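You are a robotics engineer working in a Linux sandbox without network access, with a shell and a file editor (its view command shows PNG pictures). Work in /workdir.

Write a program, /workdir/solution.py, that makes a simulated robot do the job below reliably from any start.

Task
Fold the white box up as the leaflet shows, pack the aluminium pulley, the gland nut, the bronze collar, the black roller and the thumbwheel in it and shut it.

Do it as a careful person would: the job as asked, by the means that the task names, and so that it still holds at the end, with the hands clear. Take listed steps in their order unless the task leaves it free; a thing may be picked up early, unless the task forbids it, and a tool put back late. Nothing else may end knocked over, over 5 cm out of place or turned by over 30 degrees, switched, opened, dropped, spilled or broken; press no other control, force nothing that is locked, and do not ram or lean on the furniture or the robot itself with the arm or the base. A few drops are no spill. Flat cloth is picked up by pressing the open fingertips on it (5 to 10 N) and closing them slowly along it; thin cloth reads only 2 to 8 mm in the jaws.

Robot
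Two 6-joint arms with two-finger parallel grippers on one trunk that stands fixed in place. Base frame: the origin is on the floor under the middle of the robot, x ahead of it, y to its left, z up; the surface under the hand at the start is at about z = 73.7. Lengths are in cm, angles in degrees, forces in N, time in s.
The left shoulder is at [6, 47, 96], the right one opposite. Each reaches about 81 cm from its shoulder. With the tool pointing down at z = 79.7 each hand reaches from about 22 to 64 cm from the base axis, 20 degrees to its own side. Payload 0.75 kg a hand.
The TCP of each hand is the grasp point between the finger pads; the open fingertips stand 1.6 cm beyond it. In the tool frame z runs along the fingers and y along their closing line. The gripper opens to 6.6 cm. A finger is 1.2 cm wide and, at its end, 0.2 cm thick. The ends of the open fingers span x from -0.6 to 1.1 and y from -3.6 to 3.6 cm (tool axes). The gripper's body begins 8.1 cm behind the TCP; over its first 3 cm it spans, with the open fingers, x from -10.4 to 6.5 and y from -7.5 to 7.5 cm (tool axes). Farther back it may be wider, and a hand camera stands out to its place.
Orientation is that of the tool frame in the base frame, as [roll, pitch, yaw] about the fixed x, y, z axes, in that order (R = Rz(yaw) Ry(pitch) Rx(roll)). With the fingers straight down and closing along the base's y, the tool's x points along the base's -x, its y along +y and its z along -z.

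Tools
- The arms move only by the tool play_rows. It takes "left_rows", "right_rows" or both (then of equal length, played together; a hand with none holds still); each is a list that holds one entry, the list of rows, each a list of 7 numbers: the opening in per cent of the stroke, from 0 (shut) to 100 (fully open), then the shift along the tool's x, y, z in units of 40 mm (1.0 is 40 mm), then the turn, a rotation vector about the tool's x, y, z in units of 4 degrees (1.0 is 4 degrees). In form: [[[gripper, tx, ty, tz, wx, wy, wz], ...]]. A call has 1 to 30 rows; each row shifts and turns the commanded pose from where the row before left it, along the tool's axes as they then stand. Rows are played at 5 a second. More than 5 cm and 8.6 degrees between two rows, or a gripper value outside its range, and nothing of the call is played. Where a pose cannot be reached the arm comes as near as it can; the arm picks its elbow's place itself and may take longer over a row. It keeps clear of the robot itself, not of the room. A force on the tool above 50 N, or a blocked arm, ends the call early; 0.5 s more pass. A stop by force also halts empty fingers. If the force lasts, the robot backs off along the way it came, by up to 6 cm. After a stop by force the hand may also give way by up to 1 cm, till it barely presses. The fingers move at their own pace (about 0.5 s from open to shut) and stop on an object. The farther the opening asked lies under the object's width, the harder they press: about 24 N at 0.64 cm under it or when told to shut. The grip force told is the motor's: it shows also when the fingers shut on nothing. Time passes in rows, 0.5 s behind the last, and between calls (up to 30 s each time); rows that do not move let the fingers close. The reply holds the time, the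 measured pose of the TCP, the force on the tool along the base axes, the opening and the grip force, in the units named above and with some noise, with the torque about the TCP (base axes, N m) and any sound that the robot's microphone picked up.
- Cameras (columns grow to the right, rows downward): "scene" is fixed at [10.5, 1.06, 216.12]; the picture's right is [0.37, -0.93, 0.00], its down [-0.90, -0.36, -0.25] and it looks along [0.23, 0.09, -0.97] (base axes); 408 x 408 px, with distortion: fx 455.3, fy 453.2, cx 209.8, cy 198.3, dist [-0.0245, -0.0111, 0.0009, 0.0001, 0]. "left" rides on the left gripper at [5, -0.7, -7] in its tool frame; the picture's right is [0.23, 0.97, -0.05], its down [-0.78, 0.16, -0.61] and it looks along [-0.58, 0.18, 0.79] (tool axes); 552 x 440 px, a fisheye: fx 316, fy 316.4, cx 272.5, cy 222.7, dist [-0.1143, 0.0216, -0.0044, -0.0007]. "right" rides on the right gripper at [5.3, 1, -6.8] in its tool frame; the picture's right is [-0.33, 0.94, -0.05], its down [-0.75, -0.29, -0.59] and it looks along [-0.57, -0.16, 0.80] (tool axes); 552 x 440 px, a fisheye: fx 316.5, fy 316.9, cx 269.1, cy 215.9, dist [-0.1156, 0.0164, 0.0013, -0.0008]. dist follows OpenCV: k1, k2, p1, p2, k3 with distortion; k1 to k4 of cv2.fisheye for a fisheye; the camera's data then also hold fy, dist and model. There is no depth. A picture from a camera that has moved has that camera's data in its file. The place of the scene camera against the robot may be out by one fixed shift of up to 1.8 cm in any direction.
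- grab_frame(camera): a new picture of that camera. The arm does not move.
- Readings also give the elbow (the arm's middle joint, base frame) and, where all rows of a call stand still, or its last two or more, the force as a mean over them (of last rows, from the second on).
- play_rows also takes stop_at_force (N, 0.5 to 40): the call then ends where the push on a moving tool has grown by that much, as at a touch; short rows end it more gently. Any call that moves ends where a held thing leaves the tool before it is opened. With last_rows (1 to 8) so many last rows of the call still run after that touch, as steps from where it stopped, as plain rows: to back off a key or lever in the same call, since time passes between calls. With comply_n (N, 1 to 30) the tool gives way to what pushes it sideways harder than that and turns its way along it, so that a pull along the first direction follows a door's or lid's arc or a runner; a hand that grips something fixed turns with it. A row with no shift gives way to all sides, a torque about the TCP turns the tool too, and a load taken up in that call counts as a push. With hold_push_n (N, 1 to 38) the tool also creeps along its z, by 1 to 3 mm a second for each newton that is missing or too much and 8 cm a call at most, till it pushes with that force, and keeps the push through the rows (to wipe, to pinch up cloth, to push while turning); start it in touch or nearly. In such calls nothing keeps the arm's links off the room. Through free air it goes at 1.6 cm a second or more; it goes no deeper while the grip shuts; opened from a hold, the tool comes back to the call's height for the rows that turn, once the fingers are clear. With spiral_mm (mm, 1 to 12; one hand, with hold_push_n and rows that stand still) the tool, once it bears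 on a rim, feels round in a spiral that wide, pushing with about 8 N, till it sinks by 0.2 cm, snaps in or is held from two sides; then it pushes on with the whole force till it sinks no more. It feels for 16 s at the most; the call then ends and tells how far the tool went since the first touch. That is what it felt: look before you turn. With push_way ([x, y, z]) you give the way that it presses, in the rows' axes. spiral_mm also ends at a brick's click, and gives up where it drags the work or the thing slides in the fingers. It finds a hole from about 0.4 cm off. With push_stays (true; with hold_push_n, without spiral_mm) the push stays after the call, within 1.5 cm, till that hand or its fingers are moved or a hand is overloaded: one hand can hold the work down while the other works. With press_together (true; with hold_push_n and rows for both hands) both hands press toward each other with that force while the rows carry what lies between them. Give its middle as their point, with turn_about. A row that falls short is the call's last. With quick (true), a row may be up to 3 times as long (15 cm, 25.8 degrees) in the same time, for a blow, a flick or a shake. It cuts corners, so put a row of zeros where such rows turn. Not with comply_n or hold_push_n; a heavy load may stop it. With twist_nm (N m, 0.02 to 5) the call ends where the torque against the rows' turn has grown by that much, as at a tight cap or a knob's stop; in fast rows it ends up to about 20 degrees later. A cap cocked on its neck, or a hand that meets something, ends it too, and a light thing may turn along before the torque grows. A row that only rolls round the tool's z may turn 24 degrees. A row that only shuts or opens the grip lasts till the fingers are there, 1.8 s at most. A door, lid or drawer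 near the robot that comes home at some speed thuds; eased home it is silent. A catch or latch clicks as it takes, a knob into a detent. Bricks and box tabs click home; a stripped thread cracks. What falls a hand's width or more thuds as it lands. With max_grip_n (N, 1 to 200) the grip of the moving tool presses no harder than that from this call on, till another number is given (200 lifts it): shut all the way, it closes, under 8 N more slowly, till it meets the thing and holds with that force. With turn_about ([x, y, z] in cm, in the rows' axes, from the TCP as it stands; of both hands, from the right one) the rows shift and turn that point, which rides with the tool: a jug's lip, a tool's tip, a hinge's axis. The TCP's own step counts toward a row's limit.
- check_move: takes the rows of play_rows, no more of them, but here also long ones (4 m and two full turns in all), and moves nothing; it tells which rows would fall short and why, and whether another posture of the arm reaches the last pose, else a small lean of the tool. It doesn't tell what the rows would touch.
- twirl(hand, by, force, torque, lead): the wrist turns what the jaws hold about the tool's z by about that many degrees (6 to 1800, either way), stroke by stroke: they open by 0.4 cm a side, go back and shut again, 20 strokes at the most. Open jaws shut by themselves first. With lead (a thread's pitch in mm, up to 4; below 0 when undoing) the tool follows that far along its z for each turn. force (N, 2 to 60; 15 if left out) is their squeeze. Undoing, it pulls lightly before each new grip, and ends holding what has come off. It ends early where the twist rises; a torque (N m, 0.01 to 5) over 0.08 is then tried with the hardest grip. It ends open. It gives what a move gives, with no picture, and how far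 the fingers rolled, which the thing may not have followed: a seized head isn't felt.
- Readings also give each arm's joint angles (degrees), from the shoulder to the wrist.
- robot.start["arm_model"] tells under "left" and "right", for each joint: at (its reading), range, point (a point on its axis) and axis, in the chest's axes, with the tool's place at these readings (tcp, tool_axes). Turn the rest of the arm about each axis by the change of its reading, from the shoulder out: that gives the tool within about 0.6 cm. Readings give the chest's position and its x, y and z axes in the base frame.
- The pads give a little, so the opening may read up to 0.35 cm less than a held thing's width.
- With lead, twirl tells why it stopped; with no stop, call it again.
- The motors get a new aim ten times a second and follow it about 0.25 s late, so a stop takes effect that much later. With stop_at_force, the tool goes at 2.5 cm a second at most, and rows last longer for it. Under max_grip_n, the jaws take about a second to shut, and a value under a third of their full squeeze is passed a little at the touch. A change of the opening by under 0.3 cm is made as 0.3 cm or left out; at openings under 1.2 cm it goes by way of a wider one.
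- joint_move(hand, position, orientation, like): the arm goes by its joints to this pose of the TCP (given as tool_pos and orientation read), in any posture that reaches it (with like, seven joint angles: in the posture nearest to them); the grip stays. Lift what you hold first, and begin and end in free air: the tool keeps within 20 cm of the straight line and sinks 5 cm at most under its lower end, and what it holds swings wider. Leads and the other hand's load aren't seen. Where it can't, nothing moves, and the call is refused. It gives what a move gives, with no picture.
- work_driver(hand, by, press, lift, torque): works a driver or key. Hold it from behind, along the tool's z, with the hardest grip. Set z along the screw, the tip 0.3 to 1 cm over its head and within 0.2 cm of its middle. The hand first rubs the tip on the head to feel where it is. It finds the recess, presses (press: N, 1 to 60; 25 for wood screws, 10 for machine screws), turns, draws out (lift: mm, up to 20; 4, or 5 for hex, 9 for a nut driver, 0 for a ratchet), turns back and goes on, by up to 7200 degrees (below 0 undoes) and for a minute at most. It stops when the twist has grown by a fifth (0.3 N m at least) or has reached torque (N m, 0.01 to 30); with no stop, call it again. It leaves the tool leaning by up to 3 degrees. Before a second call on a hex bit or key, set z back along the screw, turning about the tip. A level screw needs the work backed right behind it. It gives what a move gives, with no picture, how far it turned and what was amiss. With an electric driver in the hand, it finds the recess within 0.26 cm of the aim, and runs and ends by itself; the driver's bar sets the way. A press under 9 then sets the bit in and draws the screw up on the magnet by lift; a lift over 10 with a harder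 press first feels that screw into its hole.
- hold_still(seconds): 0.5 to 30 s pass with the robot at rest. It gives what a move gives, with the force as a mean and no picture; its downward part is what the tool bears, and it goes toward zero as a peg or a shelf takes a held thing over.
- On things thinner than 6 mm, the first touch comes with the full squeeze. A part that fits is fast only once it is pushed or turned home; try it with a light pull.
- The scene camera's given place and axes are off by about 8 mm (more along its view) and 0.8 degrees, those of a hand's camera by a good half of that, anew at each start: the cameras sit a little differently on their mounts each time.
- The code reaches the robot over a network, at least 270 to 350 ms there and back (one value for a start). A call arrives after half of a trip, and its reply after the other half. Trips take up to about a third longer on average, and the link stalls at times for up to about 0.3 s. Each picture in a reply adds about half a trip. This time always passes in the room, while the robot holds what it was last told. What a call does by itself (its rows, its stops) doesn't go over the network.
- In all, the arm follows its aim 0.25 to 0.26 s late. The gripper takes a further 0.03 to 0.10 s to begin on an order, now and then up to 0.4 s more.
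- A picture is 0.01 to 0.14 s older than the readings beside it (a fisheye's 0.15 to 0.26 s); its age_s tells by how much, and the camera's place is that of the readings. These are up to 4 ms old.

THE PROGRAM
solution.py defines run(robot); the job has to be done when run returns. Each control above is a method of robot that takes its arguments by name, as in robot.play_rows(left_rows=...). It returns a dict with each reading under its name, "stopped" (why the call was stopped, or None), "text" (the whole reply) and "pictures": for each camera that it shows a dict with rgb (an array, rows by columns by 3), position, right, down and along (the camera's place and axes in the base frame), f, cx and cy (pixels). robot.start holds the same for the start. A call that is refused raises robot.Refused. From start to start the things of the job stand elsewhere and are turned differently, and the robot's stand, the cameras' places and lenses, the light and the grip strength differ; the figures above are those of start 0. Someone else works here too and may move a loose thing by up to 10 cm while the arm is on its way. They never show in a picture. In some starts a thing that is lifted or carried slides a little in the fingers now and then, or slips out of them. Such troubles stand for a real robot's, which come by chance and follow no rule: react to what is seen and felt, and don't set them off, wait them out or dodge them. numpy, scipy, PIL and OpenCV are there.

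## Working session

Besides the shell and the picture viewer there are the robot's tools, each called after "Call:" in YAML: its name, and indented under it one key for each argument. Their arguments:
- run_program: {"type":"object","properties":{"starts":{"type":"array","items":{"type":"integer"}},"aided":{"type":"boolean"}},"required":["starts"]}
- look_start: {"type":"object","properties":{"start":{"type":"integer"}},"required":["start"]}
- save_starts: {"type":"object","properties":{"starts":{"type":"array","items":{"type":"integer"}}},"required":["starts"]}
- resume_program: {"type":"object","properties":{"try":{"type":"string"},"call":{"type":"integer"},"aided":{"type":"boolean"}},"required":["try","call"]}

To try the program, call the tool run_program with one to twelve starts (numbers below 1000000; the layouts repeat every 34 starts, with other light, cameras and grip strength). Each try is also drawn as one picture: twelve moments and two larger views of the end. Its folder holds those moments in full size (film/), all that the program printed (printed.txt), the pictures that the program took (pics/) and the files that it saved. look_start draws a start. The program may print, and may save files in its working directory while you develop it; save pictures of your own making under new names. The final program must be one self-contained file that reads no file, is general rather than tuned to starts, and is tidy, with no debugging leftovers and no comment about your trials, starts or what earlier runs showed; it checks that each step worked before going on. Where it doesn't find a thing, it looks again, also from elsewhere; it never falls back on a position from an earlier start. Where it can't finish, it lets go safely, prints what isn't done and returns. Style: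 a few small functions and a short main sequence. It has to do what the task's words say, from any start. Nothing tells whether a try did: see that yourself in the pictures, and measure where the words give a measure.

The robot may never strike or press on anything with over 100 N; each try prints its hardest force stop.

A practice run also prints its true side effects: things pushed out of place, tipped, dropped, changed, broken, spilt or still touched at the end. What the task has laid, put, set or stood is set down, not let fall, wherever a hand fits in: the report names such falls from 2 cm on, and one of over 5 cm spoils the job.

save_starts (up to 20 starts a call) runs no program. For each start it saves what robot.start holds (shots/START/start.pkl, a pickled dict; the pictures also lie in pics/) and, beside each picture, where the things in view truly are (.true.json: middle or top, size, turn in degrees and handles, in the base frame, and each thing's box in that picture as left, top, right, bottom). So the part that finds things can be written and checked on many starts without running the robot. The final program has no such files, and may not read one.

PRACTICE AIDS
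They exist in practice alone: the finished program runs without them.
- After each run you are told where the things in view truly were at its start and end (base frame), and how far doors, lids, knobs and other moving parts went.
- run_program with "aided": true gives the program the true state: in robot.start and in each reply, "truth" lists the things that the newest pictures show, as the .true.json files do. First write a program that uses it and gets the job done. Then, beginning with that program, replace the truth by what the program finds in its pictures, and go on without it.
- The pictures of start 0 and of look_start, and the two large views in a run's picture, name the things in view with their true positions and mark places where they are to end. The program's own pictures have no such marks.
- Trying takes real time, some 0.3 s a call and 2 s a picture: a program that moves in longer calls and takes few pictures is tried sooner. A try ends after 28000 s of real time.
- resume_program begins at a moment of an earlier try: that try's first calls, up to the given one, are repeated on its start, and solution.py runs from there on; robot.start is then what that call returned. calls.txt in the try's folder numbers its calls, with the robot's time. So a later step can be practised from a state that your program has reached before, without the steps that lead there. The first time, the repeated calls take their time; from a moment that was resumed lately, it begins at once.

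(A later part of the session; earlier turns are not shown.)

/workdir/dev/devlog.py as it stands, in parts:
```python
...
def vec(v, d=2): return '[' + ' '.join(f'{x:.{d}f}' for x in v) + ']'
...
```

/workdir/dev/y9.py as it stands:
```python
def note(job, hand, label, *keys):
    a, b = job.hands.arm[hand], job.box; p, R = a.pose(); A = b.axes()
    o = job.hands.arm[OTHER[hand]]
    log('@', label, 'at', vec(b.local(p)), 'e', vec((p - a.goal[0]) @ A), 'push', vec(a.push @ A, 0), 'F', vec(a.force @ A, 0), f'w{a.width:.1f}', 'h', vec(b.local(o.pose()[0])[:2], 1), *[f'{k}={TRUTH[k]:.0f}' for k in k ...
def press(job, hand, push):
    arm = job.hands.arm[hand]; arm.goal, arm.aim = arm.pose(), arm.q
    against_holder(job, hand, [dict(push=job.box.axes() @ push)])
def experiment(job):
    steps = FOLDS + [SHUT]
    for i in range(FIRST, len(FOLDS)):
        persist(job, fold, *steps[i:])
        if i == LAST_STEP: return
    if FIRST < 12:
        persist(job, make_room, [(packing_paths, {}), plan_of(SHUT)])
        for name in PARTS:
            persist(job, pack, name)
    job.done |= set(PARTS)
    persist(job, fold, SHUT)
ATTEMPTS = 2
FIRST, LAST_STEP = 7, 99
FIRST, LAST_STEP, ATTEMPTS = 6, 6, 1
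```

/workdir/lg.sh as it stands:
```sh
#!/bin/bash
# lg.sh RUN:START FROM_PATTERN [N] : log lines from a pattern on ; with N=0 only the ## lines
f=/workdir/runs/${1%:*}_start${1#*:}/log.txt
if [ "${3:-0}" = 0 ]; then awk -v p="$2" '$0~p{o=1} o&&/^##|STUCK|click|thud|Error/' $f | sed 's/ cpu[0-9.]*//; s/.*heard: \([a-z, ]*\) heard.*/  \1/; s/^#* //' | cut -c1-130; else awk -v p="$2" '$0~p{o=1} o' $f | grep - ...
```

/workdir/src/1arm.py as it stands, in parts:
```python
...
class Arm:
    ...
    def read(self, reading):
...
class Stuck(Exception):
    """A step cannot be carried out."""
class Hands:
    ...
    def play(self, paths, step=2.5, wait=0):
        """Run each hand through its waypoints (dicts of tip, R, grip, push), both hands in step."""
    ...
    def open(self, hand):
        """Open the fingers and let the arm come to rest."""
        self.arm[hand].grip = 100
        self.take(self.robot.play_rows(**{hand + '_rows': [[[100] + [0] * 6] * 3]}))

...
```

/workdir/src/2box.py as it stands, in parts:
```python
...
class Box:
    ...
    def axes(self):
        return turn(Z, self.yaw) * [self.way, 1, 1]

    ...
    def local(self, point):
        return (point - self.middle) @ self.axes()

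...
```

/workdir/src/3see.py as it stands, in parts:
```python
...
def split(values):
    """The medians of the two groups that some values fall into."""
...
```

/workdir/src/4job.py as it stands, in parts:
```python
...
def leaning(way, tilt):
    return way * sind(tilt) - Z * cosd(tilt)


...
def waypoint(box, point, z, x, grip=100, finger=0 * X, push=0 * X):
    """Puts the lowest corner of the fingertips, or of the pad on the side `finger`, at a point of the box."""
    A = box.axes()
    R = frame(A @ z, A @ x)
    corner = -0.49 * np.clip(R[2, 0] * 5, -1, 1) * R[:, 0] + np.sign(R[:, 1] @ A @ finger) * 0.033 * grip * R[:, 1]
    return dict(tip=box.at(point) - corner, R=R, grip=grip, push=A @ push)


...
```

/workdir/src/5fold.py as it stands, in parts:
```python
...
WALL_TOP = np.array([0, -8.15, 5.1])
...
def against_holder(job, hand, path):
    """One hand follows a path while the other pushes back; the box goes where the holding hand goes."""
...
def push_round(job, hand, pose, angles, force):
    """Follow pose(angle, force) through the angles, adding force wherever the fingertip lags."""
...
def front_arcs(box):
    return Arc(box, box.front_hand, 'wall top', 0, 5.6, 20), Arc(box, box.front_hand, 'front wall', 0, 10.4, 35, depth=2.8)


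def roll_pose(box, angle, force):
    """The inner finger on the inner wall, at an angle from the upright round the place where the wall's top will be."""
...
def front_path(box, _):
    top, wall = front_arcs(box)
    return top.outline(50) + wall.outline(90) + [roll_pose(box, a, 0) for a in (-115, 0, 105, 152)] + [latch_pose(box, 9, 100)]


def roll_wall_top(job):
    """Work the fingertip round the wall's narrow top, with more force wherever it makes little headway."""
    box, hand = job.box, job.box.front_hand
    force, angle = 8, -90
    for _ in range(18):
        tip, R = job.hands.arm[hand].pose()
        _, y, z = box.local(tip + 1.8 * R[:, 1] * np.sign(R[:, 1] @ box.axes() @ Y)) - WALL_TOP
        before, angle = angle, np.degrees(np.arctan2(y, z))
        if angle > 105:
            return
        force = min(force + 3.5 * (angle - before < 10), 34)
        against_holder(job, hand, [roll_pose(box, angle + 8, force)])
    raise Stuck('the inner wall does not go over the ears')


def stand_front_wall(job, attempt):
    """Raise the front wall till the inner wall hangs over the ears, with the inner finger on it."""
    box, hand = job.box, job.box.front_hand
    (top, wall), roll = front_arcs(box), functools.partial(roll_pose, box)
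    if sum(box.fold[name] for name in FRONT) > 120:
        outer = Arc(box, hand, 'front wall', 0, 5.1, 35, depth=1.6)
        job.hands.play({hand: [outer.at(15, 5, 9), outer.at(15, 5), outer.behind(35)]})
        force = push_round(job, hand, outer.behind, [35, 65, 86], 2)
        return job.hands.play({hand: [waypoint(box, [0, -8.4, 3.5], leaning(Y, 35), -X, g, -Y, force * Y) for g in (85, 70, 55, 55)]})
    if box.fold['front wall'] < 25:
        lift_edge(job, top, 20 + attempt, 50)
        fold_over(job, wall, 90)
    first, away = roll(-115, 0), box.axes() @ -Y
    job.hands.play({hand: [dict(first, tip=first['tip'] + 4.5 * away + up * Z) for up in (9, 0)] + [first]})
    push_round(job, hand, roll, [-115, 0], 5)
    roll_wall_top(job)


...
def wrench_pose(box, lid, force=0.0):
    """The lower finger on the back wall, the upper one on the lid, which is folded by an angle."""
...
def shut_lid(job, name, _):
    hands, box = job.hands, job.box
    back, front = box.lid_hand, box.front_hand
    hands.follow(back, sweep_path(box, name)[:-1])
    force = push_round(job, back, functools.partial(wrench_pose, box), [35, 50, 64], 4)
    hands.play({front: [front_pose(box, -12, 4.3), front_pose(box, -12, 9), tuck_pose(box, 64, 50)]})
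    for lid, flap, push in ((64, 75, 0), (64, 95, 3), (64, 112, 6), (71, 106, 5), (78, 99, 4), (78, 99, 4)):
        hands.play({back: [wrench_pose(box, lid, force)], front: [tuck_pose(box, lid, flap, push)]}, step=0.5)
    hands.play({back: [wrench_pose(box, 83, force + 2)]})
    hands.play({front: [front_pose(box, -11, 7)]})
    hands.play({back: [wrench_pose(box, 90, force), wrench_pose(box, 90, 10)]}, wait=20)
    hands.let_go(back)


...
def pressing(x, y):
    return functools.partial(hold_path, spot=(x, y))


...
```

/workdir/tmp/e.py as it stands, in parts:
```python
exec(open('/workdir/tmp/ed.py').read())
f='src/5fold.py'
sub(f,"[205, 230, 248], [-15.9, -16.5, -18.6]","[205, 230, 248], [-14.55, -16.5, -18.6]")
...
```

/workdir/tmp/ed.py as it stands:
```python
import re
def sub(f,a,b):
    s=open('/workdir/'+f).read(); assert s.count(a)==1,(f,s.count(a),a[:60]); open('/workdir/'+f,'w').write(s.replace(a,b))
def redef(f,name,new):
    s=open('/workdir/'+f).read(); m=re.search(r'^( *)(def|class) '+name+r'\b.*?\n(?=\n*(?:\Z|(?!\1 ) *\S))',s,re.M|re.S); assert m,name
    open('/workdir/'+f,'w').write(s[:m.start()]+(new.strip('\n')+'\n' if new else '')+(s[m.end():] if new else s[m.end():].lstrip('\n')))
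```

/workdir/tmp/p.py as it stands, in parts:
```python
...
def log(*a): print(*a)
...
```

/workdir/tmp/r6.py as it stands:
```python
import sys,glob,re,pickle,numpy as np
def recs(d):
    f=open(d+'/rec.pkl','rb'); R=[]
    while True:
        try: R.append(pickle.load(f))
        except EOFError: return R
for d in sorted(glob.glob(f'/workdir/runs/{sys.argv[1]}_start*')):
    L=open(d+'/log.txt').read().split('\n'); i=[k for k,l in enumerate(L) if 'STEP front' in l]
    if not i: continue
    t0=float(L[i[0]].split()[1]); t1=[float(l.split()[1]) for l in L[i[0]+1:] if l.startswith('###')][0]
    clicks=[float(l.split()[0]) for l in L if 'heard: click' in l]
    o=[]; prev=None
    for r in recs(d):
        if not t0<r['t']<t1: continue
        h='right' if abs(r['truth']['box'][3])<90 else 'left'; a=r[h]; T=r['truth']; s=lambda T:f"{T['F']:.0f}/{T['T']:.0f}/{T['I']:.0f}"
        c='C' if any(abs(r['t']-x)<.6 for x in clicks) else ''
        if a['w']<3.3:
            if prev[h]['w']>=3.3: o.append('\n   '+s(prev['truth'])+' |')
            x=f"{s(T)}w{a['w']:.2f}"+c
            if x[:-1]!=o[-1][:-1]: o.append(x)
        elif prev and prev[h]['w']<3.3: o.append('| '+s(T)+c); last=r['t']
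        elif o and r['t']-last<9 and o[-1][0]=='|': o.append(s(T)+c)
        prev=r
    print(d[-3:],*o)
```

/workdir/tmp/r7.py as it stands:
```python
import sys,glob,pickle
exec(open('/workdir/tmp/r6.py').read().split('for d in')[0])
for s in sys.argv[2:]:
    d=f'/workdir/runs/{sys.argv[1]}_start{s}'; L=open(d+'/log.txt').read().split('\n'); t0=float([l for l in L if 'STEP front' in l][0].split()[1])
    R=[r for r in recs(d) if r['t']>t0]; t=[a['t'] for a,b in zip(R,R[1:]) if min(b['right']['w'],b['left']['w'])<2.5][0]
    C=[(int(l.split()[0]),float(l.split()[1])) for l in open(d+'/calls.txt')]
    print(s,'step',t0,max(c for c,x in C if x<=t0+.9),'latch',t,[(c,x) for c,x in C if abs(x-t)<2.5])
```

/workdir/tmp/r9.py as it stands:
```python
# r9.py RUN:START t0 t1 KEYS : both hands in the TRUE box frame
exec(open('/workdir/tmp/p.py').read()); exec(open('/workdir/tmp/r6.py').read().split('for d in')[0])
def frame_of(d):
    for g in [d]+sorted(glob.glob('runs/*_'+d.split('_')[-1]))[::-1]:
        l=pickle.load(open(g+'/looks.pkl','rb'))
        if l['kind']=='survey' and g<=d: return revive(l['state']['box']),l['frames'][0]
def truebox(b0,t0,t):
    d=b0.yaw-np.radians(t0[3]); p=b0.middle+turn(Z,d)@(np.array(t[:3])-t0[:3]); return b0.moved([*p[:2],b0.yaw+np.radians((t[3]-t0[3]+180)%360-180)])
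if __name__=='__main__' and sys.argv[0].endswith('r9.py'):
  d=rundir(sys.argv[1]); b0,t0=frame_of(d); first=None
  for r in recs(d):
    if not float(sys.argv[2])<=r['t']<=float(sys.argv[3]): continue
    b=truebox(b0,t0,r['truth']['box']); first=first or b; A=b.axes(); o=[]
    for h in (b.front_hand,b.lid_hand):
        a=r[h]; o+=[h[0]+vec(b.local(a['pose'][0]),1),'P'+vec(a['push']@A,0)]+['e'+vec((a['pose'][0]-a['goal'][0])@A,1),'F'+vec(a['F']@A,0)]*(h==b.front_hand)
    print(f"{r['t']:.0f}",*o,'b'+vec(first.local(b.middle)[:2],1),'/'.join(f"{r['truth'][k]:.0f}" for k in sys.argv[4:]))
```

View /workdir/runs/057_start118/film.png

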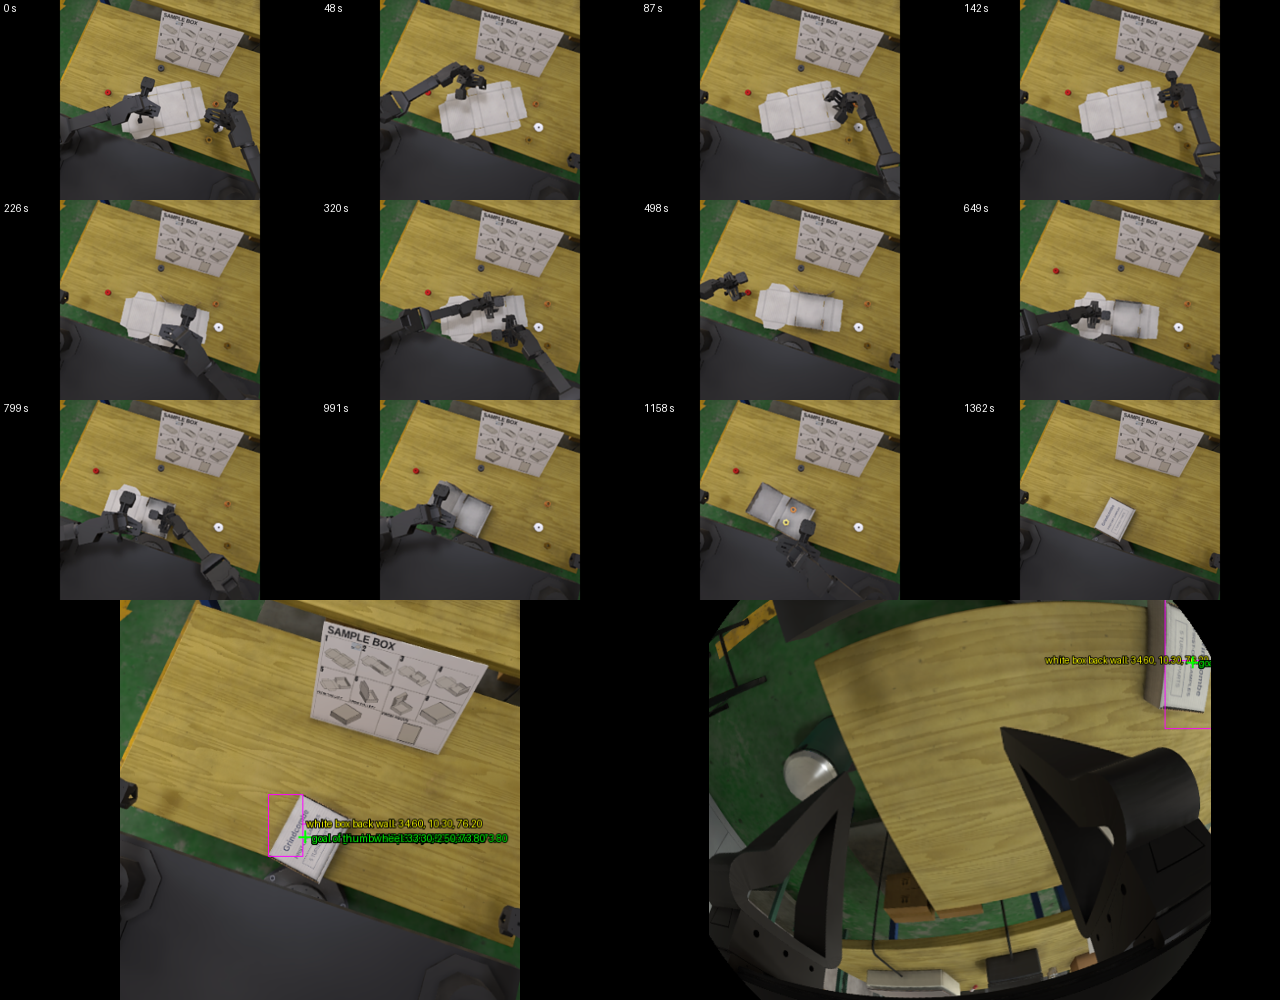

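```bash
cd /workdir && ./lg.sh 057:121 'STEP front wall' | head -2; python tmp/r7.py 057 121 122 118; t=$(grep 'STEP front wall' runs/057_start121/log.txt | awk '{print $2}'); python tmp/r9.py 057:121 $((t+16)) $((t+58)) F T I | sed 's/ l\[[^]]*\] P\[[^]]*\]//; s/ F\[[^]]*\]//' ; ./lg.sh 057:117 'STEP lid'
```

```text
588 STEP front wall
598 glance p53 box[35.8 -3.7 9.4] err[0.0 0.1 0.3] F=0/0 T=0/0 I=0/0 
604 r[0.0 -15.7 1.0] P[-0 11 -2] e[-0.0 0.0 0.0] b[0.0 0.0] 0/0/0
606 r[0.0 -15.6 1.0] P[-0 20 -2] e[-0.0 0.1 0.0] b[0.0 0.0] 0/0/0
610 r[0.2 -16.3 3.9] P[0 0 0] e[0.0 -0.1 -0.1] b[-0.0 -0.1] 10/1/1
612 r[0.2 -15.0 2.2] P[0 0 0] e[0.1 -0.0 0.1] b[-0.0 -0.1] 10/1/1
614 r[0.4 -13.7 5.3] P[-0 1 4] e[0.3 -0.0 0.4] b[-0.0 -0.1] 24/5/4
615 r[0.4 -12.0 7.0] P[-0 1 1] e[0.3 -0.3 0.1] b[-0.0 -0.1] 35/8/6
617 r[0.4 -9.7 8.4] P[-0 2 1] e[0.3 -0.2 0.1] b[-0.0 -0.1] 54/7/6
618 r[0.3 -7.2 9.5] P[-0 3 1] e[0.2 -0.0 0.2] b[-0.0 -0.1] 75/6/5
619 r[0.3 -5.5 9.5] P[-0 3 0] e[0.2 -0.0 0.0] b[-0.0 -0.1] 88/6/4
625 r[0.2 -14.5 13.6] P[0 0 0] e[0.1 -0.0 -0.1] b[-0.0 -0.1] 46/2/1
627 r[0.1 -15.9 1.4] P[0 0 0] e[-0.1 -0.3 0.1] b[-0.0 -0.1] 47/2/1
632 r[0.1 -9.7 5.4] P[-0 4 -1] e[0.1 -0.1 -0.0] b[-0.0 -0.1] 90/6/2
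632 r[0.1 -9.7 5.3] P[-0 4 -2] e[0.1 -0.2 -0.0] b[-0.0 -0.1] 90/6/2
634 r[0.1 -9.7 5.3] P[-0 4 -4] e[0.1 -0.2 -0.0] b[-0.0 -0.1] 90/6/2
635 r[0.1 -9.7 5.3] P[-0 4 -5] e[0.1 -0.1 -0.0] b[-0.0 -0.1] 90/7/3
636 r[0.1 -9.7 5.3] P[-0 4 -6] e[0.1 -0.2 -0.0] b[-0.0 -0.1] 90/7/3
637 r[0.1 -9.7 5.3] P[-0 3 -7] e[0.1 -0.2 -0.1] b[-0.0 -0.1] 90/7/3
638 r[0.1 -9.9 5.1] P[-0 3 -8] e[0.0 -0.3 -0.3] b[-0.0 -0.1] 90/4/2
639 r[-0.0 -9.9 5.0] P[-0 4 -6] e[-0.1 -0.1 -0.4] b[-0.0 -0.1] 90/4/2
640 r[-0.2 -9.9 5.0] P[-0 3 -7] e[-0.2 -0.1 -0.4] b[-0.0 -0.1] 90/3/2
641 r[-0.2 -9.9 5.0] P[-0 3 -7] e[-0.3 -0.1 -0.4] b[-0.0 -0.1] 90/3/2
642 r[-0.2 -9.9 5.0] P[-0 3 -7] e[-0.3 -0.1 -0.4] b[-0.0 -0.1] 90/3/2
643 r[-0.2 -9.9 5.0] P[-0 3 -7] e[-0.3 -0.1 -0.4] b[-0.0 -0.1] 90/3/2
644 r[-0.2 -9.9 5.0] P[-0 3 -7] e[-0.3 -0.1 -0.4] b[-0.0 -0.1] 90/3/2
645 r[-0.3 -9.9 5.0] P[-0 3 -7] e[-0.3 -0.1 -0.4] b[-0.0 -0.1] 90/3/2
1145 STEP lid
1154 glance p86 box[33.6 2.0 -3.2] err[-0.2 -0.2 0.4] T=90/80 I=90/99 B=20/9 Lid=8/23 Fl=75/68 
1206 look p88 box[34.0 1.7 -2.7] err[-0.0 -0.1 0.1] T=90/80 I=90/99 B=52/52 Lid=55/56 
  STUCK the lid does not stay shut
1220 look p90 box[34.0 1.7 -2.7] err[-0.0 -0.1 0.1] T=90/80 I=90/99 B=52/52 Lid=55/56 
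1231 glance p91 box[34.0 1.6 -2.3] err[-0.0 -0.2 0.7] T=90/80 I=90/99 B=52/52 Lid=55/56 
1283 look p93 box[34.3 1.2 -2.5] err[-0.0 -0.2 0.4] T=90/80 I=90/99 B=85/88 Lid=91/95 Fl=75/85 
1283 ENDTraceback (most recent call last):
  File "/workdir/tmp/r7.py", line 5, in <module>
    R=[r for r in recs(d) if r['t']>t0]; t=[a['t'] for a,b in zip(R,R[1:]) if min(b['right']['w'],b['left']['w'])<2.5][0]
                                           ~~~~~~~~~~~~~~~~~~~~~~~~~~~~~~~~~~~~~~~~~~~~~~~~~~~~~~~~~~~~~~~~~~~~~~~~~~~^^^
IndexError: list index out of range
```

```bash
cd /workdir && cat > tmp/e1.py <<'E'
from ed import *
F='src/5fold.py'
redef(F,'roll_wall_top','''
def roll_wall_top(job):
    """Work the fingertip round the wall's narrow top, with more force where it makes little headway. Tells if it got round."""
    box, hand = job.box, job.box.front_hand
    push_round(job, hand, functools.partial(roll_pose, box), [-115, 0], 5)
    force, angle = 8, -90
    for _ in range(18):
        tip, R = job.hands.arm[hand].pose()
        _, y, z = box.local(tip + 1.8 * R[:, 1] * np.sign(R[:, 1] @ box.axes() @ Y)) - WALL_TOP
        before, angle = angle, np.degrees(np.arctan2(y, z))
        too_straight = angle < np.interp(force, [12, 15, 34], [-90, 12, 35])
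        if angle > 105 or too_straight:
            break
        force = min(force + 3.5 * (angle - before < 10), 34)
        against_holder(job, hand, [roll_pose(box, angle + 8, force)])
    return angle > 105


def bend_wall_top(job):
    """With a longer lever, put a first bend into a front wall that has come up all in one piece."""
    def pose(angle, force):
        return waypoint(box, WALL_TOP - 4 * leaning(-Y, angle), leaning(Y, 35), -X, 55, Y, -force * leaning(-Y, angle + 90))
    box, hand = job.box, job.box.front_hand
    against_holder(job, hand, [pose(-10, 0)])
    push_round(job, hand, pose, [-10, 20, 50, 85], 5)
    against_holder(job, hand, [pose(angle, 0) for angle in range(70, -91, -20)] + [roll_pose(box, -115, 0)])
''')
sub(F,'''    push_round(job, hand, roll, [-115, 0], 5)
    roll_wall_top(job)
''','''    if not roll_wall_top(job):
        bend_wall_top(job)
        if not roll_wall_top(job):
            raise Stuck('the inner wall does not go over the ears')
''')
sub(F,"(top, wall), roll = front_arcs(box), functools.partial(roll_pose, box)","top, wall = front_arcs(box)")
sub(F,"first, away = roll(-115, 0),","first, away = roll_pose(box, -115, 0),")
E
cd tmp && python e1.py && cd .. && cat > tmp/r7.py <<'E'
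# r7.py RUN:START STEPNAME : the call at which a step begins
import sys,glob
r,s=sys.argv[1].split(':'); d=f'/workdir/runs/{r}_start{s}'
t=[float(l.split()[1]) for l in open(d+'/log.txt') if 'STEP '+sys.argv[2] in l][0]
print(d[14:],t,[l.split()[0] for l in open(d+'/calls.txt') if l[0].isdigit() and float(l.split()[1])<=t+0.6][-1])
E
python tmp/r7.py 057:121 'front wall'; python tmp/r7.py 057:122 'front wall';  python tmp/r7.py 057:117 lid; python tmp/r9.py 057:117 1160 1196 B Lid Fl Lw Rw | sed 's/ F\[[^]]*\]//'; python mkx.py dev/y9.py 121 122
```

```text
057_start121 588.0 292
057_start122 618.0 304
057_start117 1145.0 548
1164 r[0.1 -8.5 3.9] P[0 0 0] e[0.2 -0.0 -0.0] l[-0.1 6.7 6.7] P[-0 -2 -2] b[0.0 0.0] 90/37/68/91/90
1165 r[0.2 -8.5 3.9] P[-0 2 0] e[0.2 0.0 0.0] l[-0.2 6.1 6.3] P[0 -3 -3] b[0.0 0.0] 90/51/68/91/90
1166 r[-0.0 -8.5 3.9] P[0 1 0] e[0.1 0.0 0.0] l[-0.1 5.7 5.9] P[-0 -1 -2] b[0.1 0.0] 90/64/68/91/90
1168 r[-0.3 -7.9 10.6] P[0 0 0] e[0.0 0.0 -0.0] l[-0.1 5.7 6.0] P[0 -1 -2] b[0.1 -0.1] 90/63/68/91/90
1170 r[-0.1 -7.3 9.9] P[0 0 0] e[0.2 -0.1 0.0] l[-0.3 5.7 6.0] P[0 -1 -2] b[0.1 -0.3] 90/64/78/91/90
1171 r[-0.1 -6.7 9.5] P[-0 3 0] e[0.2 -0.0 0.1] l[-0.3 5.6 6.0] P[0 -1 -2] b[0.1 -0.2] 90/64/95/91/90
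1172 r[-0.4 -5.9 9.3] P[-0 6 0] e[-0.0 0.1 0.1] l[-0.3 5.6 6.0] P[0 -1 -2] b[0.1 -0.2] 90/64/115/91/90
1174 r[-1.1 -6.7 7.6] P[0 5 0] e[-0.3 0.3 0.1] l[-0.3 5.5 5.7] P[-0 -1 -2] b[0.5 0.1] 90/70/108/91/90
1176 r[-1.1 -7.2 5.8] P[0 4 0] e[-0.3 0.3 0.2] l[-0.3 5.4 5.3] P[-0 -1 -2] b[0.5 0.1] 90/78/100/91/90
1177 r[-1.1 -7.2 5.8] P[0 4 0] e[-0.3 0.3 0.2] l[-0.3 5.4 5.3] P[-0 -1 -2] b[0.5 0.1] 90/78/100/91/90
1178 r[-1.0 -7.5 5.8] P[0 4 0] e[-0.2 0.2 0.2] l[-0.4 5.1 4.9] P[-0 -1 -4] b[0.5 0.3] 90/85/94/91/90
1179 r[-0.7 -11.4 6.6] P[0 0 0] e[0.0 0.0 0.0] l[-0.4 5.1 4.9] P[-0 -1 -4] b[0.4 0.2] 90/85/94/91/90
1184 r[-0.6 -11.3 6.6] P[0 0 0] e[-0.1 -0.0 0.0] l[-0.5 5.2 4.4] P[-0 -0 -10] b[0.3 0.0] 90/93/88/91/90
1187 r[-0.6 -11.1 6.6] P[0 0 0] e[-0.1 -0.0 0.0] l[-0.4 5.5 14.4] P[0 0 0] b[0.3 -0.2] 90/57/74/90/90
1189 r[-0.6 -11.1 6.6] P[0 0 0] e[-0.1 -0.0 0.0] l[-7.9 41.7 30.5] P[0 0 0] b[0.3 -0.2] 90/56/74/90/90
1191 r[-0.6 -11.0 16.7] P[0 0 0] e[0.1 0.1 0.1] l[-7.9 41.7 30.5] P[0 0 0] b[0.3 -0.2] 90/56/74/90/90
1194 r[-3.8 -45.9 30.0] P[0 0 0] e[-0.0 0.2 -0.3] l[-7.8 41.7 30.5] P[0 0 0] b[0.3 -0.2] 52/56/74/90/90
1196 r[-3.7 -45.9 30.0] P[0 0 0] e[-0.1 0.1 -0.3] l[-8.0 8.7 32.8] P[0 0 0] b[0.3 -0.2] 52/56/74/90/90
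```

```bash
cd /workdir && cat > tmp/r13.py <<'E'
exec(open('/workdir/tmp/r9.py').read())
for d in sorted(glob.glob(f'runs/{sys.argv[1]}_start*')):
    R=list(recs(d)); b0,t0=frame_of(d); h=b0.lid_hand
    for i,r in enumerate(R[:-4]):
        if r['truth'].get('Lid',0)>85 and np.linalg.norm(r[h]['push'])>9 and np.linalg.norm(R[i+1][h]['push'])<9:
            b=truebox(b0,t0,r['truth']['box']); a=r[h]
            print(d[-3:],vec(b.local(a['pose'][0]),1),'e',vec((a['pose'][0]-a['goal'][0])@b.axes(),1),'F',vec(a['F']@b.axes(),0),*['/'.join(f"{x['truth'][k]:.1f}" for k in ('B','Lid','Fl')) for x in (r,R[i+1],R[min(i+9,len(R)-1)])],f"w {r['truth']['Lw']:.1f} {r['truth']['Rw']:.1f}")
E
python tmp/r13.py 057; grep -c click runs/057_start11[2-9]/log.txt | tr '\n' ' '; grep -o 'heard: [a-z, ]*' runs/057_start11[2-9]/log.txt | cut -d: -f2- | sort | uniq -c
```

```text
112 [-0.1 5.7 4.3] e [0.1 0.3 -0.3] F [-6 6 6] 87.7/94.8/85.0 87.7/94.8/85.0 87.7/94.8/85.0 w 89.8 90.6
113 [0.2 5.6 4.4] e [0.1 0.3 -0.3] F [-5 7 6] 89.6/92.9/87.2 87.5/91.9/87.7 87.5/91.9/87.7 w 90.3 90.6
114 [0.1 5.5 4.3] e [0.1 0.4 -0.3] F [-6 10 7] 90.3/92.2/88.2 87.4/90.6/88.8 87.4/90.6/88.8 w 89.6 90.8
115 [-0.0 5.7 4.3] e [-0.1 0.1 -0.3] F [-8 7 6] 87.7/94.8/85.0 87.6/93.7/86.1 87.6/93.7/86.1 w 90.3 90.6
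116 [-0.0 5.3 4.3] e [0.1 0.4 -0.3] F [-8 5 6] 89.9/92.5/87.7 87.5/93.1/86.7 87.5/93.1/86.7 w 91.0 91.1
117 [-0.5 5.2 4.4] e [0.0 0.2 -0.2] F [-4 7 7] 89.9/92.6/87.7 89.9/56.8/74.1 51.5/55.8/74.1 w 90.6 90.2
117 [-0.2 5.4 4.4] e [-0.1 0.1 -0.2] F [-4 6 8] 88.3/94.1/85.8 87.7/94.6/85.2 87.7/94.6/85.2 w 90.3 90.0
118 [0.3 5.4 4.3] e [0.2 0.3 -0.3] F [-4 5 6] 90.4/92.1/88.2 90.3/92.2/88.1 90.3/92.2/88.1 w 90.3 90.3
119 [0.2 5.6 4.5] e [0.1 0.1 -0.2] F [-4 7 7] 87.7/94.8/85.0 87.7/94.6/85.2 87.7/94.6/85.2 w 89.5 90.2
120 [0.0 5.9 4.4] e [0.0 0.1 -0.2] F [-5 6 7] 87.7/94.8/85.0 87.7/94.8/85.0 87.7/94.8/85.0 w 89.9 90.9
123 [0.1 5.4 4.4] e [0.2 0.2 -0.3] F [-6 6 6] 90.4/92.1/88.2 87.4/90.9/88.5 87.4/90.9/88.5 w 90.3 90.5
runs/057_start112/log.txt:1 runs/057_start113/log.txt:1 runs/057_start114/log.txt:1 runs/057_start115/log.txt:1 runs/057_start116/log.txt:1 runs/057_start117/log.txt:1 runs/057_start118/log.txt:1 runs/057_start119/log.txt:1       8 heard: click, click heard
```

Call:
resume_program:
  try: "057_start121"
  call: 292
  aided: true

```text
start 121: the program ran to its end; ended at 651 s after 36 calls; force stops 1, the hardest at 50 N; side effects: none; picture: runs/058_start121/film.png
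truly, at the start (base frame, cm): white box middle [46.4, -6.6, 73.9], turned 15.0 degrees; aluminium pulley middle [32.1, -24.6, 74.6], turned 13.0 degrees; white box inside top [46.3, -6.5, 74.0], turned 15.0 degrees; gland nut middle [37.7, -38.6, 74.6], turned -146.0 degrees; bronze collar middle [55.6, 37.1, 74.7], turned -118.0 degrees; black roller middle [45.6, 39.9, 74.6], turned 25.0 degrees; thumbwheel middle [42.9, -30.7, 74.6], turned 133.0 degrees; white box left lid wing middle [29.6, 10.8, 73.9], turned to 0.0 degrees (shut 90.0, open 0.0); white box lid middle [40.9, 13.6, 73.9], turned to 0.0 degrees (shut 90.0, open 0.0); white box left back ear middle [31.3, 0.3, 73.9], turned to 0.0 degrees (shut 90.0, open 0.0); white box back wall middle [43.6, 3.7, 73.9], turned to -0.0 degrees (shut 90.0, open 0.0); white box lid flap middle [38.4, 23.0, 73.9], turned to 0.0 degrees (shut 90.0, open 0.0); white box left front ear middle [36.9, -20.3, 73.9], turned to -0.0 degrees (shut 90.0, open 0.0); white box right lid wing middle [52.1, 16.9, 73.9], turned to 0.0 degrees (shut 90.0, open 0.0); white box left side middle [34.1, -10.0, 73.9], turned to 0.0 degrees (shut 90.0, open 0.0); white box wall top middle [49.9, -19.8, 73.9], turned to -0.0 degrees (shut 90.0, open 0.0)
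truly, at the end (base frame, cm): white box middle [35.7, -3.1, 73.9], turned 10.0 degrees; aluminium pulley middle [32.0, -45.5, 74.6], turned -40.0 degrees; white box inside top [35.7, -2.9, 74.1], turned 10.0 degrees; gland nut middle [37.7, -38.6, 74.6], turned -146.0 degrees; bronze collar middle [55.6, 37.1, 74.7], turned -118.0 degrees; black roller middle [45.6, 39.9, 74.6], turned 25.0 degrees; thumbwheel middle [45.8, -41.2, 74.6], turned 72.0 degrees; white box lid flap middle [30.2, 27.1, 73.9], turned to 0.2 degrees (shut 90.0, open 0.0); white box inner wall middle [37.8, -14.4, 81.1], turned to 2.5 degrees (shut 90.0, open 0.0); white box wall top middle [37.8, -14.2, 78.3], turned to 31.6 degrees (shut 90.0, open 0.0); white box lid middle [31.9, 17.5, 73.9], turned to 0.0 degrees (shut 90.0, open 0.0); white box left front ear middle [30.0, -12.3, 76.6], turned to 85.1 degrees (shut 90.0, open 0.0); white box right lid wing middle [43.3, 20.0, 73.9], turned to 0.1 degrees (shut 90.0, open 0.0); white box left lid wing middle [20.4, 15.7, 73.9], turned to 0.1 degrees (shut 90.0, open 0.0); white box front wall middle [37.5, -12.6, 75.9], turned to 51.7 degrees (shut 90.0, open 0.0)
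truly, parts that move: white box left lid wing turns from 90 (shut) to 0 (open) degrees: 0 at the start, 0 to 0.1 on the way, 0.1 at the end; white box lid turns from 90 (shut) to 0 (open) degrees: 0 at the start, -0.1 to 1.3 on the way, 0 at the end; white box left back ear turns from 90 (shut) to 0 (open) degrees: 0 at the start, -76.1 to 159.2 on the way, 85.7 at the end; white box back wall turns from 90 (shut) to 0 (open) degrees: -0 at the start, -0.9 to 0.6 on the way, -0 at the end; white box lid flap turns from 90 (shut) to 0 (open) degrees: 0 at the start, 0 to 0.2 on the way, 0.2 at the end; white box left front ear turns from 90 (shut) to 0 (open) degrees: -0 at the start, -76.2 to 158.4 on the way, 85.1 at the end; white box right lid wing turns from 90 (shut) to 0 (open) degrees: 0 at the start, 0 to 0.1 on the way, 0.1 at the end; white box left side turns from 90 (shut) to 0 (open) degrees: 0 at the start, 0 to 160.5 on the way, 87.2 at the end
)
    ~~~~~~~~~~~~~~^^^^^^^^^^^^^^^^^^^^^^^^^^^^^^^^^^^^^^^^^^^^^^^^^^^^^^^^^^^^^^^^^^^^^^^^^^^^^^^^^^^^^^^^^^^^^^^^^^^^^^^^^^^^^^
  File "solution.py", line 266, in play
    self.take(self.robot.play_rows(**{h + '_rows': [rows[h][i:i + 30]] for h in rows}))
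    ~~~~~~~~~^^^^^^^^^^^^^^^^^^^^^^^^^^^^^^^^^^^^^^^^^^^^^^^^^^^^^^^^^^^^^^^^^^^^^^^^^^
  File "solution.py", line 204, in take
    raise Stuck(reply['stopped'])
<run_path>.Stuck: stopped in row 5 (right hand): the force on the tool passed its limit at 50 N (the readings are from after the stop); the commanded pose is now the measured one
```

```bash
cd /workdir && python tmp/r9.py 058:121 631 646 F T I Lfe Rfe | sed 's/ l\[[^]]*\] P\[[^]]*\]//'; python - <<'E'
exec(open('/workdir/tmp/r9.py').read())
for r in recs('runs/058_start121'):
    if 637<r['t']<646: a=r['right']; print(vec(np.degrees(a['q']),1),vec(np.degrees(a['aim']),1),vec(a['pose'][0],1), vec(r['left']['pose'][0],1),vec(r['left']['F'],0))
E
```

```text
634 r[-0.0 -9.6 5.4] P[-0 4 -1] e[-0.0 -0.1 0.0] F[-9 -10 6] b[0.0 0.0] 90/9/4/90/90
635 r[-0.0 -9.6 5.4] P[-0 4 -3] e[-0.0 -0.2 0.0] F[-8 -10 7] b[0.0 0.0] 90/9/4/90/90
636 r[0.1 -9.7 5.3] P[-0 4 -4] e[0.1 -0.2 -0.1] F[-10 -9 5] b[0.0 0.0] 90/9/4/90/90
637 r[0.1 -9.7 5.3] P[-0 4 -5] e[0.1 -0.2 -0.1] F[-3 -5 6] b[0.0 0.0] 90/9/4/90/90
638 r[0.0 -10.3 8.1] P[0 0 0] e[0.0 -0.1 0.1] F[9 3 -6] b[0.0 0.0] 85/5/3/89/89
640 r[-0.1 -8.1 7.9] P[-0 5 -2] e[-0.1 0.1 0.1] F[-9 -8 4] b[0.0 0.0] 90/15/12/90/90
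642 r[-0.1 -6.5 6.7] P[-0 3 -3] e[-0.0 0.1 0.1] F[-9 -7 6] b[0.0 0.0] 90/40/14/90/91
644 r[0.0 -6.2 6.6] P[0 0 -5] e[0.3 -0.5 2.2] F[3 -2 3] b[0.2 0.1] 91/50/3/108/106
645 r[-1.2 -10.0 15.1] P[0 0 0] e[0.2 0.3 -0.1] F[10 5 -3] b[0.2 0.1] 52/32/2/85/106
[31.0 29.3 108.2 59.9 41.7 -18.9] [31.2 29.2 108.3 60.3 41.6 -19.0] [37.5 -13.4 79.1] [35.0 0.6 74.4] [-1 5 26]
[30.0 25.2 108.6 56.8 44.6 -15.3] [30.2 25.3 108.7 56.9 44.3 -15.4] [37.5 -14.1 81.9] [35.0 0.6 74.4] [-3 6 26]
[33.0 26.5 106.6 57.0 43.4 -13.1] [32.8 26.6 106.7 56.9 43.3 -12.9] [37.1 -11.9 81.8] [35.0 0.6 74.4] [-3 7 29]
[35.1 28.9 105.2 58.2 41.5 -12.7] [35.0 29.1 105.0 58.1 41.5 -12.5] [36.8 -10.3 80.6] [35.0 0.6 74.4] [1 4 26]
[34.9 29.8 104.3 59.7 41.9 -14.3] [36.1 32.6 104.1 60.9 39.4 -15.0] [37.1 -9.9 80.5] [35.2 0.7 74.4] [-0 1 2]
[30.4 15.9 107.7 51.5 51.5 -7.0] [30.2 15.1 108.5 51.3 51.4 -6.5] [36.6 -13.9 89.0] [35.2 0.7 74.4] [1 1 2]
```

```bash
cd /workdir && cat > tmp/e1.py <<'E'
from ed import *
F='src/5fold.py'
sub(F,"leaning(Y, 35), -X, 55, Y, -force * leaning(-Y, angle + 90))","leaning(Y, 35), -X, 100, Y, -force * leaning(-Y, angle + 90))")
sub(F,"[pose(-10, 0)])","[roll_pose(box, -70, 0), pose(-40, 0), pose(-10, 0)])")
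sub(F,'''    hands.play({back: [wrench_pose(box, 90, force), wrench_pose(box, 90, 10)]}, wait=20)
''','''    home = wrench_pose(box, 90, 10)
    hands.play({back: [wrench_pose(box, 90, force), home, dict(tip=home['tip'] + box.axes() @ (0.8 * Y))]}, wait=20)
''')
E
cd tmp && python e1.py && cd ..
python mkx.py dev/y9.py 121 122
```

```text
(no output)
```

Call:
resume_program:
  try: "057_start121"
  call: 292
  aided: true

```text
start 121: the program ran to its end; ended at 705 s after 68 calls; force stops 0; side effects: none; picture: runs/059_start121/film.png
truly, at the start (base frame, cm): white box middle [46.4, -6.6, 73.9], turned 15.0 degrees; aluminium pulley middle [32.1, -24.6, 74.6], turned 13.0 degrees; white box inside top [46.3, -6.5, 74.0], turned 15.0 degrees; gland nut middle [37.7, -38.6, 74.6], turned -146.0 degrees; bronze collar middle [55.6, 37.1, 74.7], turned -118.0 degrees; black roller middle [45.6, 39.9, 74.6], turned 25.0 degrees; thumbwheel middle [42.9, -30.7, 74.6], turned 133.0 degrees; white box left lid wing middle [29.6, 10.8, 73.9], turned to 0.0 degrees (shut 90.0, open 0.0); white box lid middle [40.9, 13.6, 73.9], turned to 0.0 degrees (shut 90.0, open 0.0); white box left back ear middle [31.3, 0.3, 73.9], turned to 0.0 degrees (shut 90.0, open 0.0); white box back wall middle [43.6, 3.7, 73.9], turned to -0.0 degrees (shut 90.0, open 0.0); white box lid flap middle [38.4, 23.0, 73.9], turned to 0.0 degrees (shut 90.0, open 0.0); white box left front ear middle [36.9, -20.3, 73.9], turned to -0.0 degrees (shut 90.0, open 0.0); white box right lid wing middle [52.1, 16.9, 73.9], turned to 0.0 degrees (shut 90.0, open 0.0); white box left side middle [34.1, -10.0, 73.9], turned to 0.0 degrees (shut 90.0, open 0.0); white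 box wall top middle [49.9, -19.8, 73.9], turned to -0.0 degrees (shut 90.0, open 0.0)
truly, at the end (base frame, cm): white box middle [35.5, -3.6, 73.9], turned 10.0 degrees; aluminium pulley middle [32.0, -45.5, 74.6], turned -40.0 degrees; white box inside top [35.5, -3.4, 74.1], turned 10.0 degrees; gland nut middle [37.7, -38.6, 74.6], turned -146.0 degrees; bronze collar middle [55.6, 37.1, 74.7], turned -118.0 degrees; black roller middle [45.6, 39.9, 74.6], turned 25.0 degrees; thumbwheel middle [45.8, -41.2, 74.6], turned 72.0 degrees; white box lid flap middle [30.4, 26.7, 73.9], turned to 0.2 degrees (shut 90.0, open 0.0); white box lid middle [32.1, 17.1, 73.9], turned to -0.0 degrees (shut 90.0, open 0.0); white box wall top middle [36.9, -11.3, 79.1], turned to 80.1 degrees (shut 90.0, open 0.0); white box right lid wing middle [43.5, 19.3, 73.9], turned to 0.1 degrees (shut 90.0, open 0.0); white box left lid wing middle [20.5, 15.4, 73.9], turned to 0.1 degrees (shut 90.0, open 0.0); white box front wall middle [36.9, -11.6, 76.5], turned to 89.5 degrees (shut 90.0, open 0.0); white box inner wall middle [36.8, -10.9, 76.6], turned to 98.9 degrees (shut 90.0, open 0.0)
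truly, parts that move: white box left lid wing turns from 90 (shut) to 0 (open) degrees: 0 at the start, 0 to 0.1 on the way, 0.1 at the end; white box lid turns from 90 (shut) to 0 (open) degrees: 0 at the start, 0 to 0.4 on the way, -0 at the end; white box left back ear turns from 90 (shut) to 0 (open) degrees: 0 at the start, 0 to 85.7 on the way, 85.7 at the end; white box back wall turns from 90 (shut) to 0 (open) degrees: -0 at the start, -0.6 to -0 on the way, 0 at the end; white box lid flap turns from 90 (shut) to 0 (open) degrees: 0 at the start, 0 to 0.2 on the way, 0.2 at the end; white box left front ear turns from 90 (shut) to 0 (open) degrees: -0 at the start, -0 to 90.5 on the way, 89.6 at the end; white box right lid wing turns from 90 (shut) to 0 (open) degrees: 0 at the start, 0 to 0.1 on the way, 0.1 at the end; white box left side turns from 90 (shut) to 0 (open) degrees: 0 at the start, 0 to 90.9 on the way, 90.9 at the end
```

Call:
resume_program:
  try: "057_start122"
  call: 304
  aided: true

```text
start 122: the program ran to its end; ended at 708 s after 56 calls; force stops 0; side effects: none; picture: runs/060_start122/film.png
truly, at the start (base frame, cm): white box middle [40.8, -1.2, 73.4], turned 6.0 degrees; aluminium pulley middle [61.4, -15.9, 74.1], turned -131.0 degrees; white box inside top [40.8, -1.1, 73.5], turned 6.0 degrees; gland nut middle [63.2, 35.4, 74.1], turned 80.0 degrees; bronze collar middle [38.9, 42.7, 74.2], turned 12.0 degrees; black roller middle [41.6, -28.3, 74.1], turned -86.0 degrees; thumbwheel middle [29.5, -25.7, 74.1], turned -51.0 degrees; white box left front ear middle [29.3, -13.3, 73.4], turned to -0.0 degrees (shut 90.0, open 0.0); white box front wall middle [41.9, -11.9, 73.4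], turned to -0.0 degrees (shut 90.0, open 0.0); white box wall top middle [42.2, -14.8, 73.4], turned to -0.0 degrees (shut 90.0, open 0.0); white box inner wall middle [42.5, -17.6, 73.4], turned to -0.0 degrees (shut 90.0, open 0.0); white box left side middle [28.2, -2.6, 73.4], turned to 0.0 degrees (shut 90.0, open 0.0); white box left lid wing middle [27.0, 18.7, 73.4], turned to 0.0 degrees (shut 90.0, open 0.0); white box left back ear middle [27.1, 8.0, 73.4], turned to 0.0 degrees (shut 90.0, open 0.0); white box lid middle [38.6, 19.6, 73.4], turned to 0.0 degrees (shut 90.0, open 0.0); white box back wall middle [39.7, 9.4, 73.4], turned to -0.0 degrees (shut 90.0, open 0.0)
truly, at the end (base frame, cm): white box middle [35.6, -1.0, 73.4], turned 7.0 degrees; aluminium pulley middle [62.3, -27.5, 74.1], turned -113.0 degrees; white box inside top [35.6, -0.8, 73.5], turned 7.0 degrees; gland nut middle [63.2, 35.4, 74.1], turned 80.0 degrees; bronze collar middle [38.9, 42.7, 74.2], turned 12.0 degrees; black roller middle [44.6, -37.6, 74.1], turned -161.0 degrees; thumbwheel middle [28.5, -35.9, 74.1], turned -82.0 degrees; white box lid flap middle [31.7, 29.5, 73.4], turned to 0.2 degrees (shut 90.0, open 0.0); white box lid middle [32.9, 19.8, 73.4], turned to -0.0 degrees (shut 90.0, open 0.0); white box left lid wing middle [21.3, 18.6, 73.4], turned to 0.1 degrees (shut 90.0, open 0.0); white box inner wall middle [36.9, -11.3, 80.4], turned to 1.3 degrees (shut 90.0, open 0.0); white box right lid wing middle [44.5, 21.6, 73.4], turned to 0.1 degrees (shut 90.0, open 0.0); white box wall top middle [37.1, -12.1, 77.7], turned to 55.8 degrees (shut 90.0, open 0.0)
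truly, parts that move: white box left front ear turns from 90 (shut) to 0 (open) degrees: -0 at the start, -76.5 to 159.9 on the way, 87.3 at the end; white box front wall turns from 90 (shut) to 0 (open) degrees: -0 at the start, -2.2 to 90.5 on the way, 51.8 at the end; white box wall top turns from 90 (shut) to 0 (open) degrees: -0 at the start, -0.2 to 95.6 on the way, 55.8 at the end; white box inner wall turns from 90 (shut) to 0 (open) degrees: -0 at the start, -0 to 12.9 on the way, 1.3 at the end; white box left side turns from 90 (shut) to 0 (open) degrees: 0 at the start, 0 to 160.6 on the way, 90.1 at the end; white box left lid wing turns from 90 (shut) to 0 (open) degrees: 0 at the start, 0 to 0.1 on the way, 0.1 at the end; white box left back ear turns from 90 (shut) to 0 (open) degrees: 0 at the start, -76.4 to 160.6 on the way, 85.4 at the end; white box lid turns from 90 (shut) to 0 (open) degrees: 0 at the start, 0 to 2.4 on the way, -0 at the end
mpt, *details)
  File "solution.py", line 1542, in g
    t = time.process_time(); r = f(*a, **k); DEV['cpu'] = f'cpu{time.process_time() - t:.1f}'
                                 ~^^^^^^^^^
  File "solution.py", line 1452, in fold
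    step.work(job, step.name, attempt)
    ~~~~~~~~~^^^^^^^^^^^^^^^^^^^^^^^^^
  File "solution.py", line 1160, in close_front
    stand_front_wall(job, attempt)
    ~~~~~~~~~~~~~~~~^^^^^^^^^^^^^^
  File "solution.py", line 1137, in stand_front_wall
    raise Stuck('the inner wall does not go over the ears')
<run_path>.Stuck: the inner wall does not go over the ears
```

```bash
cd /workdir && python tmp/r9.py 060:122 676 700 F T I | sed 's/ l\[[^]]*\] P\[[^]]*\]//; s/ F\[[^]]*\]//; s/ b\[[^]]*\]//' | head -16; echo;  python tmp/r9.py 059:121 648 680 F T I | sed 's/ l\[[^]]*\] P\[[^]]*\]//; s/ F\[[^]]*\]//; s/ b\[[^]]*\]//'
```

```text
678 r[0.1 -15.9 1.3] P[0 0 0] e[-0.0 -0.0 0.0] 52/35/2
682 r[-0.0 -9.4 5.5] P[0 4 -1] e[-0.1 0.5 0.2] 83/39/2
683 r[-0.1 -8.9 5.3] P[0 4 -5] e[-0.2 0.5 0.0] 88/43/2
684 r[-0.1 -8.6 5.0] P[0 4 -7] e[-0.2 0.3 0.0] 90/49/2
685 r[-0.1 -8.5 4.8] P[-0 2 -8] e[-0.2 0.3 0.1] 90/57/3
686 r[-0.0 -8.3 4.6] P[-0 -1 -11] e[-0.2 0.3 0.1] 90/65/4
687 r[-0.0 -8.3 4.2] P[-0 -2 -15] e[-0.1 0.2 -0.1] 89/82/5
688 r[-0.0 -8.7 3.9] P[-0 -3 -15] e[-0.2 -0.0 -0.1] 86/95/6
689 r[-0.0 -8.8 4.1] P[-0 -4 -14] e[-0.2 -0.0 0.2] 86/95/7
690 r[-0.0 -8.9 4.2] P[0 -5 -18] e[-0.1 -0.1 0.2] 85/95/6
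691 r[0.0 -9.0 4.2] P[0 -6 -21] e[-0.1 -0.2 0.2] 84/95/6
692 r[0.0 -9.0 4.2] P[0 -7 -25] e[-0.1 -0.2 0.2] 84/95/6
693 r[0.0 -9.0 4.2] P[0 -8 -28] e[-0.1 -0.2 0.2] 84/95/6
694 r[0.0 -9.1 4.1] P[0 -9 -31] e[-0.1 -0.3 0.2] 84/96/6
695 r[0.0 -9.1 4.1] P[0 -9 -33] e[-0.1 -0.4 0.2] 84/96/7
696 r[0.0 -9.1 4.2] P[0 -10 -33] e[-0.1 -0.5 0.4] 84/95/7

652 r[0.0 -9.1 5.7] P[-0 4 -1] e[0.0 0.5 0.3] 85/43/2
653 r[0.0 -8.6 5.4] P[-0 4 -5] e[0.0 0.5 0.2] 87/50/3
654 r[0.0 -8.3 5.2] P[-0 4 -6] e[0.0 0.4 0.2] 88/55/4
655 r[0.0 -8.0 5.0] P[-0 3 -7] e[0.0 0.4 0.2] 90/61/4
656 r[0.0 -7.9 4.7] P[-0 1 -8] e[0.0 0.4 0.2] 90/67/6
658 r[0.1 -8.1 4.4] P[0 -2 -11] e[0.0 0.2 -0.0] 87/79/7
658 r[0.1 -8.1 4.2] P[0 -2 -11] e[0.1 0.1 0.1] 86/85/7
660 r[0.1 -8.4 4.0] P[0 -3 -15] e[0.0 -0.1 -0.1] 83/94/8
661 r[0.1 -8.5 4.2] P[0 -4 -14] e[0.1 -0.1 0.2] 83/94/8
662 r[0.1 -8.6 4.1] P[0 -5 -18] e[0.1 -0.2 0.1] 83/95/8
663 r[0.1 -8.6 4.2] P[0 -6 -21] e[0.1 -0.2 0.2] 83/95/8
664 r[0.1 -8.6 4.2] P[0 -7 -25] e[0.1 -0.2 0.2] 83/95/8
665 r[0.1 -8.6 4.1] P[0 -8 -28] e[0.1 -0.3 0.2] 83/94/10
666 r[0.2 -8.7 4.1] P[0 -9 -31] e[0.1 -0.4 0.3] 83/93/13
667 r[0.2 -8.7 4.1] P[0 -10 -33] e[0.1 -0.4 0.3] 83/92/16
670 r[0.5 -7.9 3.1] P[0 -4 -10] e[0.4 -0.2 0.2] 88/92/49
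671 r[0.4 -8.1 1.8] P[0 -6 -10] e[0.4 -0.6 -0.3] 89/98/61
672 r[0.4 -7.9 1.4] P[0 -5 -7] e[0.4 -0.4 -0.1] 89/97/62
673 r[0.4 -7.7 1.1] P[0 -5 -6] e[0.3 -0.2 -0.0] 89/97/62
675 r[0.2 -7.8 1.5] P[0 -8 2] e[0.2 -0.3 0.1] 90/70/110
677 r[0.3 -8.1 1.4] P[0 -14 -3] e[0.3 -0.5 0.0] 90/69/109
679 r[0.3 -8.2 1.2] P[0 -14 -9] e[0.3 -0.6 0.1] 90/80/100
```

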